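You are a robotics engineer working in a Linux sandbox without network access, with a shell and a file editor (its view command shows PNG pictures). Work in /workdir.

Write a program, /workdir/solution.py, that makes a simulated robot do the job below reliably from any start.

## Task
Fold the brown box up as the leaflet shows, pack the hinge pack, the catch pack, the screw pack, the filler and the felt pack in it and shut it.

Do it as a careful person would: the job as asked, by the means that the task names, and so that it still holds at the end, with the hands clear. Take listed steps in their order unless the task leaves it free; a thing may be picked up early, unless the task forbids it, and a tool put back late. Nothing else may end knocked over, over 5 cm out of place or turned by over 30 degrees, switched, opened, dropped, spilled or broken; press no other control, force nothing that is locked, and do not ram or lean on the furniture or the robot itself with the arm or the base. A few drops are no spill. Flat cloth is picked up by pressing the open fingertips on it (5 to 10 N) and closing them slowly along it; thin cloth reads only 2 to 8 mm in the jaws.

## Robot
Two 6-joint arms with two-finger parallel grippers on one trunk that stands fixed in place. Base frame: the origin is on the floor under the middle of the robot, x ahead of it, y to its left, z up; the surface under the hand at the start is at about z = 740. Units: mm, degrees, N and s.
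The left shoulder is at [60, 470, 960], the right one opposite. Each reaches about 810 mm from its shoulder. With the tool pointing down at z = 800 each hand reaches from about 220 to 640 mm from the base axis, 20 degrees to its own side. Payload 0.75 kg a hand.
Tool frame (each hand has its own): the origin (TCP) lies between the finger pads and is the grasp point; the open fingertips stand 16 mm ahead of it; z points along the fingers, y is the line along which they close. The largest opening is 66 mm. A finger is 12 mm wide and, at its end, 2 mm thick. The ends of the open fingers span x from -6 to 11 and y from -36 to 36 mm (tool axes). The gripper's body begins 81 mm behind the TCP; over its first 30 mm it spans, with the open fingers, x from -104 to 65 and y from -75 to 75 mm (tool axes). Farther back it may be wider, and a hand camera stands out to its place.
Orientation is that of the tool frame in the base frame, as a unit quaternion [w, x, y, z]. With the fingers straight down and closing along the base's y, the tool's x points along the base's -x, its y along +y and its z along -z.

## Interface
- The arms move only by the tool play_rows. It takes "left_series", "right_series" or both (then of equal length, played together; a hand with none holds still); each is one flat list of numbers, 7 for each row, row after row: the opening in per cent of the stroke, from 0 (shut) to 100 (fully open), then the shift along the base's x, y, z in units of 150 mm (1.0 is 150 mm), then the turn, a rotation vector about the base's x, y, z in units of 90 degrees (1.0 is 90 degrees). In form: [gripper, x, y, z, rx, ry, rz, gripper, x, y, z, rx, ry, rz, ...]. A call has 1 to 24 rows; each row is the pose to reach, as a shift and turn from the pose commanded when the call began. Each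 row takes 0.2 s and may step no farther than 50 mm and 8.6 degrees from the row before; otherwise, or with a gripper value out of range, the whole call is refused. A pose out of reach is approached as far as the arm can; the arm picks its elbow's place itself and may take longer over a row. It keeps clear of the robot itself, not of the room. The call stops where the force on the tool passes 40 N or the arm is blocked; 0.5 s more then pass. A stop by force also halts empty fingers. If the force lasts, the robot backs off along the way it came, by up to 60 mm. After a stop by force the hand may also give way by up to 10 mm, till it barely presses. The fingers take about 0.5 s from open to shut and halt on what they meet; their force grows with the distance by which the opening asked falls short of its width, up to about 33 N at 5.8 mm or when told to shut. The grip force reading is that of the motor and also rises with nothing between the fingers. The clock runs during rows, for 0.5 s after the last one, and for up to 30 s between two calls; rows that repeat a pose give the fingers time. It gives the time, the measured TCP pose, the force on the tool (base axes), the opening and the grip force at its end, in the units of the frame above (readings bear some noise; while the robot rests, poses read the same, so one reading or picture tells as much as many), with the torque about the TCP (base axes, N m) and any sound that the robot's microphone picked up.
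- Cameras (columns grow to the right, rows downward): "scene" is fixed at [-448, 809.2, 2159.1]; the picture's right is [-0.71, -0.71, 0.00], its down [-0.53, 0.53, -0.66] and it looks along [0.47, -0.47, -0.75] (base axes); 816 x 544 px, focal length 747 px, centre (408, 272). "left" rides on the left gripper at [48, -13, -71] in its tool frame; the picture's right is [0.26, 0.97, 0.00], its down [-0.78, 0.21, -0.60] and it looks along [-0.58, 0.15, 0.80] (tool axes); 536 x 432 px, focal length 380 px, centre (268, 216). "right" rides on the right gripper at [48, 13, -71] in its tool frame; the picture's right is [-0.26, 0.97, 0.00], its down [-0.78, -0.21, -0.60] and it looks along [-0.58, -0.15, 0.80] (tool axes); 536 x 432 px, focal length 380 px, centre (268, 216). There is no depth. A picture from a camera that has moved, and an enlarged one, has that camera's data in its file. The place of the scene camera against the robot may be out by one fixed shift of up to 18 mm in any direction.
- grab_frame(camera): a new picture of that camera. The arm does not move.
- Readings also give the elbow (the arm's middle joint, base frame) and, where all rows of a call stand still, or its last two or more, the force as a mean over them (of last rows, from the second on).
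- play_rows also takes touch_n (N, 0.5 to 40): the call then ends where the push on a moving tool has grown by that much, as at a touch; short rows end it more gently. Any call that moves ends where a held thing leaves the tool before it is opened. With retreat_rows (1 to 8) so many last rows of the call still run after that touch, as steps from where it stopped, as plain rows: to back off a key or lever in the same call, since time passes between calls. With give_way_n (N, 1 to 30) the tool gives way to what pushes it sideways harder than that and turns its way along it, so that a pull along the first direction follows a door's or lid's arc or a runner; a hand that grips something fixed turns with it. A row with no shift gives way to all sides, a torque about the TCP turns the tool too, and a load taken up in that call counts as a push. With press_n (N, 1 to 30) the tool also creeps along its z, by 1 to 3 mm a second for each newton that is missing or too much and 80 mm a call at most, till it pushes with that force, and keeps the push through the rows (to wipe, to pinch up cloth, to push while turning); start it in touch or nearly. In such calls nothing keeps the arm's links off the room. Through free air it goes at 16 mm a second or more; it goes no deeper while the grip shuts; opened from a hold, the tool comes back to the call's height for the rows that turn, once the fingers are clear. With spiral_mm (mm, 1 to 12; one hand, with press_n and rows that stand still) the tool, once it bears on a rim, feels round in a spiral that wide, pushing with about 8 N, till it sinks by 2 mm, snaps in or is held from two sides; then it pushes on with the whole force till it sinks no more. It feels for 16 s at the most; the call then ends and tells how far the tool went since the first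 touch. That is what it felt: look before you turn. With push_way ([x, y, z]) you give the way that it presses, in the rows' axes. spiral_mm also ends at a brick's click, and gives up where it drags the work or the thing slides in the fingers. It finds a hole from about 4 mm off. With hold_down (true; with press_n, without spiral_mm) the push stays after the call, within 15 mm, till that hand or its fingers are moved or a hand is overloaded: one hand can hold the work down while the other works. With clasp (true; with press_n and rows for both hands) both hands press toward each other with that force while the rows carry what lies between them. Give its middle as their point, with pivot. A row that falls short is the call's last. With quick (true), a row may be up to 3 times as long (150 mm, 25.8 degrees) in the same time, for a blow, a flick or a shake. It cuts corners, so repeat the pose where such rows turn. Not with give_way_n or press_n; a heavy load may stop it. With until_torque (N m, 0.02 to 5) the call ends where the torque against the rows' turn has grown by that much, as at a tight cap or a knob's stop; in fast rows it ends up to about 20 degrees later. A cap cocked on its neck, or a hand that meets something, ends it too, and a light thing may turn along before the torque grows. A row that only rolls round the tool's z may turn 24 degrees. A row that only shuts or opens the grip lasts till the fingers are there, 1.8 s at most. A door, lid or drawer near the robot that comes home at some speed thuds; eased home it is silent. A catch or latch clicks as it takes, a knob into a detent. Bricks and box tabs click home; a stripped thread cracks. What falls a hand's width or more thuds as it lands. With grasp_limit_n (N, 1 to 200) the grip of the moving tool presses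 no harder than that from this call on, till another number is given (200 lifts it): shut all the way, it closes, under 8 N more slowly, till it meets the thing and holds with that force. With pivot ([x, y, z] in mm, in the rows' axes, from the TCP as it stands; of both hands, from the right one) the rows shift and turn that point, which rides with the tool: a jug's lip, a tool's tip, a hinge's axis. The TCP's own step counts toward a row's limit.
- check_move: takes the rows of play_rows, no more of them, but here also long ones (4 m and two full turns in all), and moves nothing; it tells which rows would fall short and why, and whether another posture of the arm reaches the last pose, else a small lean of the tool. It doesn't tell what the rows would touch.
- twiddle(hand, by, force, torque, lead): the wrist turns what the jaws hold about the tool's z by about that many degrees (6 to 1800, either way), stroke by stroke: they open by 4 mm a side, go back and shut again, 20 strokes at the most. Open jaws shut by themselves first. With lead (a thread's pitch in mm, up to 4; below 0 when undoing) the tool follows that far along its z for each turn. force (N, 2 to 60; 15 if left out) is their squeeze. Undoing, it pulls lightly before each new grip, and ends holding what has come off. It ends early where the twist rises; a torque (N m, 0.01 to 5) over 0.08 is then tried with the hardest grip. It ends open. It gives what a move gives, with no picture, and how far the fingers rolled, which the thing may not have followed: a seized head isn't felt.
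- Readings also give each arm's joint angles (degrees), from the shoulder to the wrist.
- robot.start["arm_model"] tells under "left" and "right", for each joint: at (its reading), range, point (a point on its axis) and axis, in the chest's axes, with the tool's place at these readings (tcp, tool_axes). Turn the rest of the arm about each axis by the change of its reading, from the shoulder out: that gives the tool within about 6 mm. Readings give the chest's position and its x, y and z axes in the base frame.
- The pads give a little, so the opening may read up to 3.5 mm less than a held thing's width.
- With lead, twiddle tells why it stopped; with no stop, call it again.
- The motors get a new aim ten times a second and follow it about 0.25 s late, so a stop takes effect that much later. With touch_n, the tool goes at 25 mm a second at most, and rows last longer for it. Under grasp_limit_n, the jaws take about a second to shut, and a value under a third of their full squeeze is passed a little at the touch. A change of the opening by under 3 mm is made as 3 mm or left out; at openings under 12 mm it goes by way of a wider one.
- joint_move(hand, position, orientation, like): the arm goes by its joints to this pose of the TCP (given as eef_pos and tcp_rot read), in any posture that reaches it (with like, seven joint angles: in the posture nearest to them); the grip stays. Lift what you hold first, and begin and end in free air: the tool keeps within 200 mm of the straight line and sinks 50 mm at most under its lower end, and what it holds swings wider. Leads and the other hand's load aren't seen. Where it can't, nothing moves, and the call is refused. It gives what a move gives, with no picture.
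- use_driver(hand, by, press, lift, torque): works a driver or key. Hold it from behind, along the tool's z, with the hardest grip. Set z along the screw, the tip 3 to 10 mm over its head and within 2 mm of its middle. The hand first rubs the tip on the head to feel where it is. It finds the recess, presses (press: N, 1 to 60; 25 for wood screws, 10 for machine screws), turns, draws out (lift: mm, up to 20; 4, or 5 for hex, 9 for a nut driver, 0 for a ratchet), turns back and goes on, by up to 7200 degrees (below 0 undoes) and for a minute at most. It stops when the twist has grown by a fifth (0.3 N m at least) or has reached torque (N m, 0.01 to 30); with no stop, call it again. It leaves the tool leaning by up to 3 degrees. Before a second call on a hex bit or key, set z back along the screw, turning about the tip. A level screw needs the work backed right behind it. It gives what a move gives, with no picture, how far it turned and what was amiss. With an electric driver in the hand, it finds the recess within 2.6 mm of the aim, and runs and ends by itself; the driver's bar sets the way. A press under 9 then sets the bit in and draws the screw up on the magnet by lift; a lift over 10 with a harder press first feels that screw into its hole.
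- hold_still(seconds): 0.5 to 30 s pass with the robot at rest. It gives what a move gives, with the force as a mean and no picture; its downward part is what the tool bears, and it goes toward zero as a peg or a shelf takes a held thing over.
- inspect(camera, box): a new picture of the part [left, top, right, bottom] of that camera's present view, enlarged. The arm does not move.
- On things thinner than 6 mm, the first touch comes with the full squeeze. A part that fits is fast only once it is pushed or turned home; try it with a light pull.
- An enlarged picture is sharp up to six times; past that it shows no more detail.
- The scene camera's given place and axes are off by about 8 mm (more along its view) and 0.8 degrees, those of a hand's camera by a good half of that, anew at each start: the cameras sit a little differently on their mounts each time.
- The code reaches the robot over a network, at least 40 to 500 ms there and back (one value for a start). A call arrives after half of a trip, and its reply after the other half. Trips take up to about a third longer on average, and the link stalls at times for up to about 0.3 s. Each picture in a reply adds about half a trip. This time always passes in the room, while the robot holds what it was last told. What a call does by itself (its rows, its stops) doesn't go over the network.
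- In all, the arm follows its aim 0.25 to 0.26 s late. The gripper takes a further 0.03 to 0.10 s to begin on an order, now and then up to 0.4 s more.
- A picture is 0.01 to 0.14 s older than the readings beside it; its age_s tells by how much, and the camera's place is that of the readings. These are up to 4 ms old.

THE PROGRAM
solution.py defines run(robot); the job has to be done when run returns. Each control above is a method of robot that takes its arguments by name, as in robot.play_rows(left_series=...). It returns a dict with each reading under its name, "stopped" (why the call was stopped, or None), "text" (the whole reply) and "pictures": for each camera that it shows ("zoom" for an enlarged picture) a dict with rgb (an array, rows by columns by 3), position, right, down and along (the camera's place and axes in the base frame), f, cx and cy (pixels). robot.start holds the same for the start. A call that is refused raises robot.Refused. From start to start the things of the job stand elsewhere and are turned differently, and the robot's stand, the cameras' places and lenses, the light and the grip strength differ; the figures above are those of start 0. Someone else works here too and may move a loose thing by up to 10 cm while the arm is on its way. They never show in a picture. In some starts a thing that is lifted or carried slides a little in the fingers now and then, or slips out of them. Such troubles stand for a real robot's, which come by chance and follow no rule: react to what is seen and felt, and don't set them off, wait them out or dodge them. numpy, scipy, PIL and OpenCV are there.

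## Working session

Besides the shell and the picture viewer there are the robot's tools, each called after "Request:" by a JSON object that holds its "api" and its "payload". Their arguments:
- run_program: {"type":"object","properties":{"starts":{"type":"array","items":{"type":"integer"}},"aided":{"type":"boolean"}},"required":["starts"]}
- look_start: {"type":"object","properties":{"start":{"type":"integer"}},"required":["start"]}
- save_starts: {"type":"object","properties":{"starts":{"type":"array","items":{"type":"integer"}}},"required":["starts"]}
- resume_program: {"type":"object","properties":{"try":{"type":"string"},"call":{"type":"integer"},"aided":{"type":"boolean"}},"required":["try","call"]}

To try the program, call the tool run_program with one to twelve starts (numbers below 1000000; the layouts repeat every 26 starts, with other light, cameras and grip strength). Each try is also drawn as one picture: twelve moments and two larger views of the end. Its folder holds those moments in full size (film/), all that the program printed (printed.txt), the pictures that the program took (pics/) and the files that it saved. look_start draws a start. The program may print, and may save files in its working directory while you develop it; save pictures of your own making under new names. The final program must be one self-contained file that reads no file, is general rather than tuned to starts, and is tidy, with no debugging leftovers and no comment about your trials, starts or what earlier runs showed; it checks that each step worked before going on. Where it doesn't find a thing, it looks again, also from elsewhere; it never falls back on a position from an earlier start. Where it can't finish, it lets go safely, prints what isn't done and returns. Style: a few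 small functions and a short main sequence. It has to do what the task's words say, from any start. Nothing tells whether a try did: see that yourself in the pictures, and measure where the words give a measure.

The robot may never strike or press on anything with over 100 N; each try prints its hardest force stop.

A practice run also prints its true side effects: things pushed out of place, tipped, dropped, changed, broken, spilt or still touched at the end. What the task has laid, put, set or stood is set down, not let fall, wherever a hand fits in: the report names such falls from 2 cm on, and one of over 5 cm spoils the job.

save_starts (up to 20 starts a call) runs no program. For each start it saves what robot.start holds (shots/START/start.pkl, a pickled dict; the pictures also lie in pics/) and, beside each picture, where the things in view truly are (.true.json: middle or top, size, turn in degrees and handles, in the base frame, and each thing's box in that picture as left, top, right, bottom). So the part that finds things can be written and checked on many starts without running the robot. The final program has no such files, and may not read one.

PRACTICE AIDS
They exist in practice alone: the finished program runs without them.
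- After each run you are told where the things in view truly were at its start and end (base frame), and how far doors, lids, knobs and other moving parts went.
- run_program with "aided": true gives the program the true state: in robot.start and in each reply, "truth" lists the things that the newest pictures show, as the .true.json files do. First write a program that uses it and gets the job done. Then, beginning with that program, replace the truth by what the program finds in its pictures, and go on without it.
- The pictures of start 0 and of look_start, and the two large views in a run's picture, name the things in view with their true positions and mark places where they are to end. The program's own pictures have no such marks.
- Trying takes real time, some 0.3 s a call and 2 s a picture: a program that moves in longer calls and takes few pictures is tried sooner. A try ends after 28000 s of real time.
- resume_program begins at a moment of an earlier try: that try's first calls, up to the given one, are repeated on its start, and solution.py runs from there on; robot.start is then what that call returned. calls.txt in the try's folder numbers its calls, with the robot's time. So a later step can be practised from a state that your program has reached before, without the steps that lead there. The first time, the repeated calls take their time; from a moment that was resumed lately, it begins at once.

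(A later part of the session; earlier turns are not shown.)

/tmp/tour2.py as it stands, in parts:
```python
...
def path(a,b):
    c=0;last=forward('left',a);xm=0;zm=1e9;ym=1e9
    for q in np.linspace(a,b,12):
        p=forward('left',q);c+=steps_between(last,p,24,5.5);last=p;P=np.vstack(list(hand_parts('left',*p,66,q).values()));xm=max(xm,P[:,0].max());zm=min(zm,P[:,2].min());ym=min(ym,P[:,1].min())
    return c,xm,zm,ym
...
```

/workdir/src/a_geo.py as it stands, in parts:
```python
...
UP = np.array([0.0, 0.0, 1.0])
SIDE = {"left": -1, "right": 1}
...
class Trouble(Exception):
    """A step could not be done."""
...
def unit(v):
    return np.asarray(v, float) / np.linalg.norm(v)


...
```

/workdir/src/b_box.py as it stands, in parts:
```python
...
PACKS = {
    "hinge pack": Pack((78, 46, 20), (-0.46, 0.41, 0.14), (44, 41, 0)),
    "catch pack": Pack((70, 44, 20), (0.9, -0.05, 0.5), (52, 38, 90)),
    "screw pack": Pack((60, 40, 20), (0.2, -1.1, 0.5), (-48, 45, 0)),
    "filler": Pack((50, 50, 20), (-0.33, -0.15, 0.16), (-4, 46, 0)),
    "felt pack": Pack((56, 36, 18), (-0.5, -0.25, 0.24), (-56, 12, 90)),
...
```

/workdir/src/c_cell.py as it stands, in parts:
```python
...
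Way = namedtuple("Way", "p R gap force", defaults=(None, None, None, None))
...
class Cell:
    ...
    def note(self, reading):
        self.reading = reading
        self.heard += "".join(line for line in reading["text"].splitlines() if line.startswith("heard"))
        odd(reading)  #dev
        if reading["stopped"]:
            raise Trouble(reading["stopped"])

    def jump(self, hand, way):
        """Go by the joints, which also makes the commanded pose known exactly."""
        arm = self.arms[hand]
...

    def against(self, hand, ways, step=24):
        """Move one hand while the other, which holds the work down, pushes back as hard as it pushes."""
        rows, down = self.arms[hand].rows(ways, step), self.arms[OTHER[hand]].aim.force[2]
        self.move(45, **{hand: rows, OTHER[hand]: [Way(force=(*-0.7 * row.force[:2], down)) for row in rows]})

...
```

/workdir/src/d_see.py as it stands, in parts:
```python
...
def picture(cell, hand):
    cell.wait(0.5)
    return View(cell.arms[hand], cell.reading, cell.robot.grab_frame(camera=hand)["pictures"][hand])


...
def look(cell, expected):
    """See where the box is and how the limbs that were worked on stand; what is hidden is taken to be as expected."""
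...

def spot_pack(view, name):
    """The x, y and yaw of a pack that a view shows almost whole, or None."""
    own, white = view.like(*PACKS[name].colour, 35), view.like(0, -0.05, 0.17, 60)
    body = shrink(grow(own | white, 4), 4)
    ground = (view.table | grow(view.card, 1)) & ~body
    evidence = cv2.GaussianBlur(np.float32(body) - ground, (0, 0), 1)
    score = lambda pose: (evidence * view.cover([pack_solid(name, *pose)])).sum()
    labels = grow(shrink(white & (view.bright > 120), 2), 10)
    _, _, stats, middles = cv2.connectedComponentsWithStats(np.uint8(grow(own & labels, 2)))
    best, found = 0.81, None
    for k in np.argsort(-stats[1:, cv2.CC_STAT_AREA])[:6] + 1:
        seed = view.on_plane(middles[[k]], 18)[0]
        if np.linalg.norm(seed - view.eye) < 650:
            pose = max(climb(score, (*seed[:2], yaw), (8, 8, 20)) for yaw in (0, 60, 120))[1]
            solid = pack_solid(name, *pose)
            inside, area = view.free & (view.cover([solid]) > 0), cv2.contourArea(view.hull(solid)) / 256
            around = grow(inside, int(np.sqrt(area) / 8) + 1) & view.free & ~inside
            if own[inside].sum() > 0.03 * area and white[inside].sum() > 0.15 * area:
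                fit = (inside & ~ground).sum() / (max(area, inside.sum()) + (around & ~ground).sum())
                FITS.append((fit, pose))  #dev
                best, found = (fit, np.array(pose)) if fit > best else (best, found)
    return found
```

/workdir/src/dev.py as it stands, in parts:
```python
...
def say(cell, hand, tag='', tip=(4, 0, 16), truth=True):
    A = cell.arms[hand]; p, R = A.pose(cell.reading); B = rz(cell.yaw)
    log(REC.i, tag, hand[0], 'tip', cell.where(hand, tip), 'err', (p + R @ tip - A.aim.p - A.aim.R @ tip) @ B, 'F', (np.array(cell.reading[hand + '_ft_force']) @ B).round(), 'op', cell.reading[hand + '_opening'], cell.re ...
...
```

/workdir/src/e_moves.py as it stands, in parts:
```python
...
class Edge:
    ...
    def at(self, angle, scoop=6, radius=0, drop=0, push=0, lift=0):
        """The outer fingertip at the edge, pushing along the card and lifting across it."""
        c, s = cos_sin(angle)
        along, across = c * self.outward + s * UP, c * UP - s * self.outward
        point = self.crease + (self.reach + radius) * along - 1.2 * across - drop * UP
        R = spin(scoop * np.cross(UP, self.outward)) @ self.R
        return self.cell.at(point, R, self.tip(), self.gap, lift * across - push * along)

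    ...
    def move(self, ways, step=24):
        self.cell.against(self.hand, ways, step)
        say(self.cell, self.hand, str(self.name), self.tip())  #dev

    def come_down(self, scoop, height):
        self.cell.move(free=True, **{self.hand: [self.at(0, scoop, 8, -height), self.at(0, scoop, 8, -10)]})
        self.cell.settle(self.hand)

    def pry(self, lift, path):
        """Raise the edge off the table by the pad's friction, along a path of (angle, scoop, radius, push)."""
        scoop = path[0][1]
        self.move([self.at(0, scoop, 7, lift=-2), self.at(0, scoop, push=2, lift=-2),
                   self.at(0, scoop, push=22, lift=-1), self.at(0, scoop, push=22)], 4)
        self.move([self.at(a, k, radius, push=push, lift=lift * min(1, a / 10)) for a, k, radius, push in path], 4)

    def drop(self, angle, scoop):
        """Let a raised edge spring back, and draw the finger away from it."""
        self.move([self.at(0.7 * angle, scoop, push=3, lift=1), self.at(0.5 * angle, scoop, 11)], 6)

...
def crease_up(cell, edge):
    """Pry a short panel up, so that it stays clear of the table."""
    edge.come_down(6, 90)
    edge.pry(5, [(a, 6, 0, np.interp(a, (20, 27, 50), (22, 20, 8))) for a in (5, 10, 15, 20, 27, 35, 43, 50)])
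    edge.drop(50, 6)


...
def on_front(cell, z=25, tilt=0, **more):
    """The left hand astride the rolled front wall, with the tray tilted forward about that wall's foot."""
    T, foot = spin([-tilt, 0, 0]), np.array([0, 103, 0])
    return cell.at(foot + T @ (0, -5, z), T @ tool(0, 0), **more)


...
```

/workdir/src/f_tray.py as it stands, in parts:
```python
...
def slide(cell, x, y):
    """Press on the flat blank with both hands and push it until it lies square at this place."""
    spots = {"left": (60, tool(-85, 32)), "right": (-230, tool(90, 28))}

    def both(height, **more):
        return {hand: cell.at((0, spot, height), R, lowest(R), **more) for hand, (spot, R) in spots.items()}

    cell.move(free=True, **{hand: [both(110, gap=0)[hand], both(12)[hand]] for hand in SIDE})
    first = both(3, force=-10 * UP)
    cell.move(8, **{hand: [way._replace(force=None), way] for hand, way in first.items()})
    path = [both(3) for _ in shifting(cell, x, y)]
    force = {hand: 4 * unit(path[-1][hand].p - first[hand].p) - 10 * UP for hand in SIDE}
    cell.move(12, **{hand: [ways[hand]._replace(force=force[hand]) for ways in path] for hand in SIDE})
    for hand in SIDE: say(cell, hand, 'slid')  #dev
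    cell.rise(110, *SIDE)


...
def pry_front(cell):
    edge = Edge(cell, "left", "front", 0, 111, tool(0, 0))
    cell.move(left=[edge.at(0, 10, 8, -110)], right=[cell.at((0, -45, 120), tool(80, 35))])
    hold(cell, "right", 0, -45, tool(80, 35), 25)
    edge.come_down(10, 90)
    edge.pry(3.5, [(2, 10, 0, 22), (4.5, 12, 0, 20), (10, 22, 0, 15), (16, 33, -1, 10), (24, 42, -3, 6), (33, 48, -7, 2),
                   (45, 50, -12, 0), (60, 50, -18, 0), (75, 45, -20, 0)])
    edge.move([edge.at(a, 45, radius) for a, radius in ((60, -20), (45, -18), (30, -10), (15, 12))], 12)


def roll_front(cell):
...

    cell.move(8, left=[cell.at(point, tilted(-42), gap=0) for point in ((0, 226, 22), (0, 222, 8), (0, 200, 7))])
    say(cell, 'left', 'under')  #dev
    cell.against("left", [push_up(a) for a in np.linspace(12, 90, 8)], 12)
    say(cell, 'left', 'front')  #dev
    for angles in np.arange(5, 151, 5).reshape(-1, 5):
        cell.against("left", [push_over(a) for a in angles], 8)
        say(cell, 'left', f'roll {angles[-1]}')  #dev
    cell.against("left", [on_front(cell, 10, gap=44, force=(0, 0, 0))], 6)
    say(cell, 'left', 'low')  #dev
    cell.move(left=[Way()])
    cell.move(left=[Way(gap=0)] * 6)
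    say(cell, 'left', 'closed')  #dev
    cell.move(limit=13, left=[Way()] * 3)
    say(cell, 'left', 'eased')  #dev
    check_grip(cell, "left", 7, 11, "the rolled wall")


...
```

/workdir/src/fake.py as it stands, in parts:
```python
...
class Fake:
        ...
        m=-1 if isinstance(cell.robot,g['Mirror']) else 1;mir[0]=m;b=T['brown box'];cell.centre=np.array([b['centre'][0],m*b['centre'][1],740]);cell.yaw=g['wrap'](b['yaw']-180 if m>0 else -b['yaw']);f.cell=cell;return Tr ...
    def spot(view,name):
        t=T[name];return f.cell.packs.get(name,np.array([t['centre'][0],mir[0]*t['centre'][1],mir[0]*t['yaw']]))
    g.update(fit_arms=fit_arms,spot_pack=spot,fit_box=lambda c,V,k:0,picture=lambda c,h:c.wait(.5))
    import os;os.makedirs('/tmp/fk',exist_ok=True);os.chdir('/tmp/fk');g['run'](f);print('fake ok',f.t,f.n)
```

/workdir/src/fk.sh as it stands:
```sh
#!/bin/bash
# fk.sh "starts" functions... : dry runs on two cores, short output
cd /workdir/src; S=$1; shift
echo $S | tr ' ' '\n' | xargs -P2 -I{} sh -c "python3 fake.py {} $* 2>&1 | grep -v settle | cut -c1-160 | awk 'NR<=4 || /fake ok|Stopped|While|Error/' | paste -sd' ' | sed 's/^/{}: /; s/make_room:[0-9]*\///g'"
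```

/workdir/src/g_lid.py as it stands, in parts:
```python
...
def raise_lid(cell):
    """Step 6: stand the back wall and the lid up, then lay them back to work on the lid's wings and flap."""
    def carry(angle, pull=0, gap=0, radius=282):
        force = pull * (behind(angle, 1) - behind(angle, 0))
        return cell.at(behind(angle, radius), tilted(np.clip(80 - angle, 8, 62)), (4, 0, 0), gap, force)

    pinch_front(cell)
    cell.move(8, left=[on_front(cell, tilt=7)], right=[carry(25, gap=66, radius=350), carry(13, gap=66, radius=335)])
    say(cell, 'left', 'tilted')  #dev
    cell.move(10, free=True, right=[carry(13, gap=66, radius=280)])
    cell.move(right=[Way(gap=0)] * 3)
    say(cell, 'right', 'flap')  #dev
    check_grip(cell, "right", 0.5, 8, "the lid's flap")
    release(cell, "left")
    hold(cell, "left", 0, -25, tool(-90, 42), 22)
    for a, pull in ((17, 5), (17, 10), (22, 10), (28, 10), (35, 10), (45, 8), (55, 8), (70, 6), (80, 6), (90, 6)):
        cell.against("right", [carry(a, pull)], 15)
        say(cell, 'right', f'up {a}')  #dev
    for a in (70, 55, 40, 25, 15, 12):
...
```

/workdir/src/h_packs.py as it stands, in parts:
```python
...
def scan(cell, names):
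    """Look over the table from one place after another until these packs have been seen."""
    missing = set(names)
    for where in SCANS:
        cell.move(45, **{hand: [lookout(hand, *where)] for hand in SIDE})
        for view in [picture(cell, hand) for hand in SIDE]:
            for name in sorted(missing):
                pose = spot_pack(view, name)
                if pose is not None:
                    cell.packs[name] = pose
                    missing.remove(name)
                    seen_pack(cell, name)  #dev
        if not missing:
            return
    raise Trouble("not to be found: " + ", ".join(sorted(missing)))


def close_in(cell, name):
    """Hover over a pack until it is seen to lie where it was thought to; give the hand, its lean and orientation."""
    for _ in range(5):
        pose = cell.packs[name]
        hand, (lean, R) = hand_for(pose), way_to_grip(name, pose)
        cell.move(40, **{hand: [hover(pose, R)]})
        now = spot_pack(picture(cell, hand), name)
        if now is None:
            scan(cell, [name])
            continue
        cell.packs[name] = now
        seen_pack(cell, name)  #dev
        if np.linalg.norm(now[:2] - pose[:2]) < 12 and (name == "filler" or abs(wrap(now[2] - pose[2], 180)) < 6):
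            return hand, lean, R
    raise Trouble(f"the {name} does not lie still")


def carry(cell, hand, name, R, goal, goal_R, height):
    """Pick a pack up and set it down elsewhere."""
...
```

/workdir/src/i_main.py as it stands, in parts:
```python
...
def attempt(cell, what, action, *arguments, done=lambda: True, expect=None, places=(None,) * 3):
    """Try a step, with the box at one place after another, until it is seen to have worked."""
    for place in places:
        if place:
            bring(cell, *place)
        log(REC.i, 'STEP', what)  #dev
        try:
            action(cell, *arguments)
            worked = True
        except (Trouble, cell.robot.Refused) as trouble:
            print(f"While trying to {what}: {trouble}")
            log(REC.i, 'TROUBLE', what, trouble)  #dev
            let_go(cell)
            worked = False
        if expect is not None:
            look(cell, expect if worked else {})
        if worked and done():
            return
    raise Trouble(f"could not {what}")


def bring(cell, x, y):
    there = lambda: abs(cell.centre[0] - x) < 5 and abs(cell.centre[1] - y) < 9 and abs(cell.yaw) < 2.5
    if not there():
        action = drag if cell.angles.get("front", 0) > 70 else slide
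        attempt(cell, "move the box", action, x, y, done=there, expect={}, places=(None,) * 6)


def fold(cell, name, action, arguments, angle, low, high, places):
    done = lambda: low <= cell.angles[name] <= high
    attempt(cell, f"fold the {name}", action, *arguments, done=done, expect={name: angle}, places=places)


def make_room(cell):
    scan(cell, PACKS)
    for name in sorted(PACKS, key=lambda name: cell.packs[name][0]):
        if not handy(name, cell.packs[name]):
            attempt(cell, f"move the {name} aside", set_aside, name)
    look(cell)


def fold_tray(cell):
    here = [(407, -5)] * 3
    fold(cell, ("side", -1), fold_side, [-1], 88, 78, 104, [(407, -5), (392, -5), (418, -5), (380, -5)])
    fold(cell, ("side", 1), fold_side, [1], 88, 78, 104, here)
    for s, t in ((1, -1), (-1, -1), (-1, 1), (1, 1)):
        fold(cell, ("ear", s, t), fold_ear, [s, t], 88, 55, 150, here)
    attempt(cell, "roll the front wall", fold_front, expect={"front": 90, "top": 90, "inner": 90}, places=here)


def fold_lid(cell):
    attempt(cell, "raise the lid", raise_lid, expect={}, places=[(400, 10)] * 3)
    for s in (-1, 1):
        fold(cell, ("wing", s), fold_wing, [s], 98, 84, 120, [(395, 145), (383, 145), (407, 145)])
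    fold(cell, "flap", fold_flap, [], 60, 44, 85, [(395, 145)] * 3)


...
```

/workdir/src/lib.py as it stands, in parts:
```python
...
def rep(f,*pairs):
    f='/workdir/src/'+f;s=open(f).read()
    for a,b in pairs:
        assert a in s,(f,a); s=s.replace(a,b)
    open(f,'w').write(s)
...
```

```bash
cd /workdir/src && python3 - <<'E'
exec(open('/workdir/src/lib.py').read())
rep('d_see.py',('''def spot_pack(view, name):
    """The x, y and yaw of a pack that a view shows almost whole, or None."""''','''def fit_pack(view, name):
    """How well a pack's shape and colours fit into a view at best, from 0 to 1, and its x, y and yaw there."""'''),
('best, found = 0.81, None','best = 0, (0, 0, 0)'),('''                FITS.append((fit, pose))  #dev
                best, found = (fit, np.array(pose)) if fit > best else (best, found)
    return found
''','''                best = max(best, (fit, pose))
    return best


def spot_packs(view):
    """The packs that a view shows; where two fit in one place, the better counts."""
    fits = {name: fit_pack(view, name) for name in PACKS}
    return {name: np.array(pose) for name, (fit, pose) in fits.items() if fit > 0.81 and not any(
        rival > fit and np.hypot(*np.subtract(pose, place)[:2]) < 25 for rival, place in fits.values())}
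'''))
rep('h_packs.py',('''            for name in sorted(missing):
                pose = spot_pack(view, name)
                if pose is not None:
                    cell.packs[name] = pose
''','''            for name, pose in spot_packs(view).items():
                if name in missing:
                    cell.packs[name] = pose
'''),('now = spot_pack(picture(cell, hand), name)','now = spot_packs(picture(cell, hand)).get(name)'))
rep('fake.py',('''    def spot(view,name):
        t=T[name];return f.cell.packs.get(name,np.array([t['centre'][0],mir[0]*t['centre'][1],mir[0]*t['yaw']]))''','''    def spot(view):
        return {name:f.cell.packs.get(name,np.array([T[name]['centre'][0],mir[0]*T[name]['centre'][1],mir[0]*T[name]['yaw']])) for name in g['PACKS']}'''),('spot_pack=spot','spot_packs=spot'))
rep('c_cell.py',('''            raise Trouble(reading["stopped"])
''','''            raise Trouble(reading["stopped"])
        if "out of reach" in reading["text"]:
            raise Trouble("a hand could not get where it was sent")
'''),('''    def against(self, hand, ways, step=24):''','''    def insist(self, hands, axes, most):
        """Push hands harder and harder, along these axes, while they are held back from where they were sent."""
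        for _ in range(6):
            short = {hand: (self.arms[hand].aim.p - self.arms[hand].pose(self.reading)[0]) * axes for hand in hands}
            if max(map(np.linalg.norm, short.values())) < 2:
                return
            self.move(**{hand: [Way(force=np.clip(self.arms[hand].aim.force + 0.6 * short[hand], -most, most))] * 2
                         for hand in hands})
            for hand in hands: say(self, hand, 'insist')  #dev

    def against(self, hand, ways, step=24):'''))
rep('e_moves.py',('''        """Raise the edge off the table by the pad's friction, along a path of (angle, scoop, radius, push)."""
        scoop = path[0][1]
        self.move([self.at(0, scoop, 7, lift=-2), self.at(0, scoop, push=2, lift=-2),
                   self.at(0, scoop, push=22, lift=-1), self.at(0, scoop, push=22)], 4)
''','''        """Raise the edge off the table by the pad's friction, along a path of (angle, scoop, radius, push)."""
        _, scoop, _, push = path[0]
        self.move([self.at(0, scoop, 6, -2), self.at(0, scoop, 6, 2, lift=-1), self.at(0, scoop, 0, 2, 2, -1),
                   self.at(0, scoop, 0, 2, push, -1), self.at(0, scoop, 0, 1, push)], 4)
'''),('''    """Pry a short panel up, so that it stays clear of the table."""
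    edge.come_down(6, 90)
    edge.pry(5, [(a, 6, 0, np.interp(a, (20, 27, 50), (22, 20, 8))) for a in (5, 10, 15, 20, 27, 35, 43, 50)])
    edge.drop(50, 6)
''','''    """Pry a short panel up, so that it stays clear of the table. A small first lift lets the pad bite deeper."""
    edge.come_down(6, 90)
    for angles in ((5, 10), (5, 10, 15, 20, 27, 35, 43, 50)) if cell.angles.get(edge.name, 0) < 25 else ():
        edge.pry(5, [(a, 6, 0, np.interp(a, (20, 27, 50), (22, 20, 8))) for a in angles])
        edge.drop(angles[-1], 6)
'''))
rep('f_tray.py',('first = both(3, force=-10 * UP)','first = both(3, force=-13 * UP)'),('4 * unit(path[-1][hand].p - first[hand].p) - 10 * UP','4 * unit(path[-1][hand].p - first[hand].p) - 13 * UP'),
('''    for hand in SIDE: say(cell, hand, 'slid')  #dev
''','''    for hand in SIDE: say(cell, hand, 'slid')  #dev
    cell.insist(SIDE, (1, 1, 0), 13)
'''),('''    edge.pry(3.5, [(2, 10, 0, 22), (4.5, 12, 0, 20), (10, 22, 0, 15), (16, 33, -1, 10), (24, 42, -3, 6), (33, 48, -7, 2),
                   (45, 50, -12, 0), (60, 50, -18, 0), (75, 45, -20, 0)])
''','''    edge.pry(3.5, [(2, 10, 0, 22), (4.5, 12, 0, 20), (8, 18, 0, 16)])
    edge.drop(8, 25)
    edge.pry(3.5, [(2, 28, 0, 15), (4.5, 30, 0, 11), (10, 33, -1, 7), (16, 38, -2, 5), (24, 44, -4, 3), (33, 48, -7, 1),
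                   (45, 50, -12, 0), (60, 50, -18, 0), (75, 45, -20, 0)])
'''),('''    cell.against("left", [on_front(cell, 10, gap=44, force=(0, 0, 0))], 6)
    say(cell, 'left', 'low')  #dev
    cell.move(left=[Way()])
    cell.move(left=[Way(gap=0)] * 6)
    say(cell, 'left', 'closed')  #dev
''','''    for height, gap in ((10, 44), (8, 36), (7, 36)):
        cell.move(left=[Way(gap=gap)] * 2)
        cell.against("left", [on_front(cell, height, force=(0, 0, -3))], 6)
        cell.insist(["left"], UP, 16)
        cell.move(left=[Way(force=(0, 0, 0))])
        say(cell, 'left', 'low')  #dev
        cell.move(left=[Way(gap=0)] * 6)
        say(cell, 'left', 'closed')  #dev
        if cell.reading["left_opening"] < 11:
            break
'''))
rep('g_lid.py',('''left=[on_front(cell, tilt=7)], right=[carry(25, gap=66, radius=350), carry(13, gap=66, radius=335)])''','''left=[on_front(cell, tilt=9)], right=[carry(25, gap=66, radius=350), carry(11, gap=66, radius=335)])'''),
('''right=[carry(13, gap=66, radius=280)])
''','''right=[carry(11, gap=66, radius=280), carry(14, gap=66, radius=280)])
'''))
rep('i_main.py',('look(cell, expect if worked else {})','look(cell, expect if worked else {name: cell.angles.get(name, 0) for name in expect})'),('    look(cell)\n','    look(cell, {})\n'),
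('abs(cell.centre[1] - y) < 9 and abs(cell.yaw) < 2.5','abs(cell.centre[1] - y) < 12 and abs(cell.yaw) < 3'),
('''    here = [(407, -5)] * 3
    fold(cell, ("side", -1), fold_side, [-1], 88, 78, 104, [(407, -5), (392, -5), (418, -5), (380, -5)])
    fold(cell, ("side", 1), fold_side, [1], 88, 78, 104, here)
''','''    here = [(408, -5)] * 4
    fold(cell, ("side", 1), fold_side, [1], 88, 78, 104, here)
    fold(cell, ("side", -1), fold_side, [-1], 88, 78, 104, [(x, -5) for x in (414, 414, 427, 427, 406)])
'''),('''    for s in (-1, 1):
        fold(cell, ("wing", s), fold_wing, [s], 98, 84, 120, [(395, 145), (383, 145), (407, 145)])
''','''    for s, xs in ((-1, (404, 404, 417, 417, 395)), (1, (398,) * 4)):
        fold(cell, ("wing", s), fold_wing, [s], 98, 84, 120, [(x, 145) for x in xs])
'''),('[(395, 145)] * 3)','[(398, 145)] * 4)'),('raise_lid, expect={}','raise_lid, expect={"back": 0, "lid": 0}'))
E
./all.sh; ./fk.sh "1 4" fold_side fold_wing fold_flap pry_front raise_lid scan; python3 fake.py 1 fold_side fold_wing fold_flap pry_front raise_lid | grep -v settle | cut -c1-150 | awk '!s[$2]++' | head -30
```

```text
1: 105 fold_side:862/crease_up:785/come_down:753 {'r joints': 7} 109 crease_up:787/pry:759 {'r joints': 7} 110 crease_up:787/pry:761 {'r joints': 8} 111 crease_up:788/drop:765 {'r joints': 6} fake ok 1143.899999999999 571
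4: 102 fold_side:862/crease_up:785/come_down:753 {'r joints': 7} 106 crease_up:787/pry:759 {'r joints': 7} 107 crease_up:787/pry:761 {'r joints': 8} 108 crease_up:788/drop:765 {'r joints': 6} fake ok 1144.9999999999989 572
105 fold_side:862/crease_up:785/come_down:753 {'r joints': 7}
109 crease_up:787/pry:759 {'r joints': 7}
110 crease_up:787/pry:761 {'r joints': 8}
111 crease_up:788/drop:765 {'r joints': 6}
118 fold_side:866/bend_over:769 {'r joints': 6}
119 fold_side:866/bend_over:770 {'r joints': 7}
309 fold_lid:1280/raise_lid:1002/hold:717 {'l cam top': 6, 'l cam inner': 6}
310 fold_lid:1280/raise_lid:1002/hold:719 {'l cam top': 5, 'l cam inner': 5}
311 fold_lid:1280/raise_lid:1004 {'l cam top': 7, 'l cam inner': 5}
321 fold_lid:1280/raise_lid:1007 {'l cam top': 7, 'l cam inner': 5}
327 fold_lid:1280/raise_lid:1009 {'l cam top': 7, 'l cam inner': 5}
336 fold_lid:1280/raise_lid:1020/rise:468 {'l cam top': 7, 'l cam inner': 5}
355 fold_wing:1026/hold:719 {'l joints': 8}
363 fold_wing:1028/bend_over:769 {'l joints': 8}
364 fold_wing:1028/bend_over:770 {'l joints': 8}
365 fold_wing:1028/bend_over:773 {'l joints': 8}
366 fold_wing:1028/bend_over:774 {'l joints': 8}
367 fold_wing:1028/bend_over:778 {'l joints': 8}
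373 fold_wing:1028/bend_over:779 {'l joints': 8}
375 fold_wing:1029/rise:468 {'l joints': 8}
437 fold_flap:1037/bend_over:774 {'hands': 3}
438 fold_flap:1037/bend_over:778 {'hands': 3}
440 fold_flap:1037/bend_over:779 {'hands': 4}
fake ok 1143.899999999999 571
```

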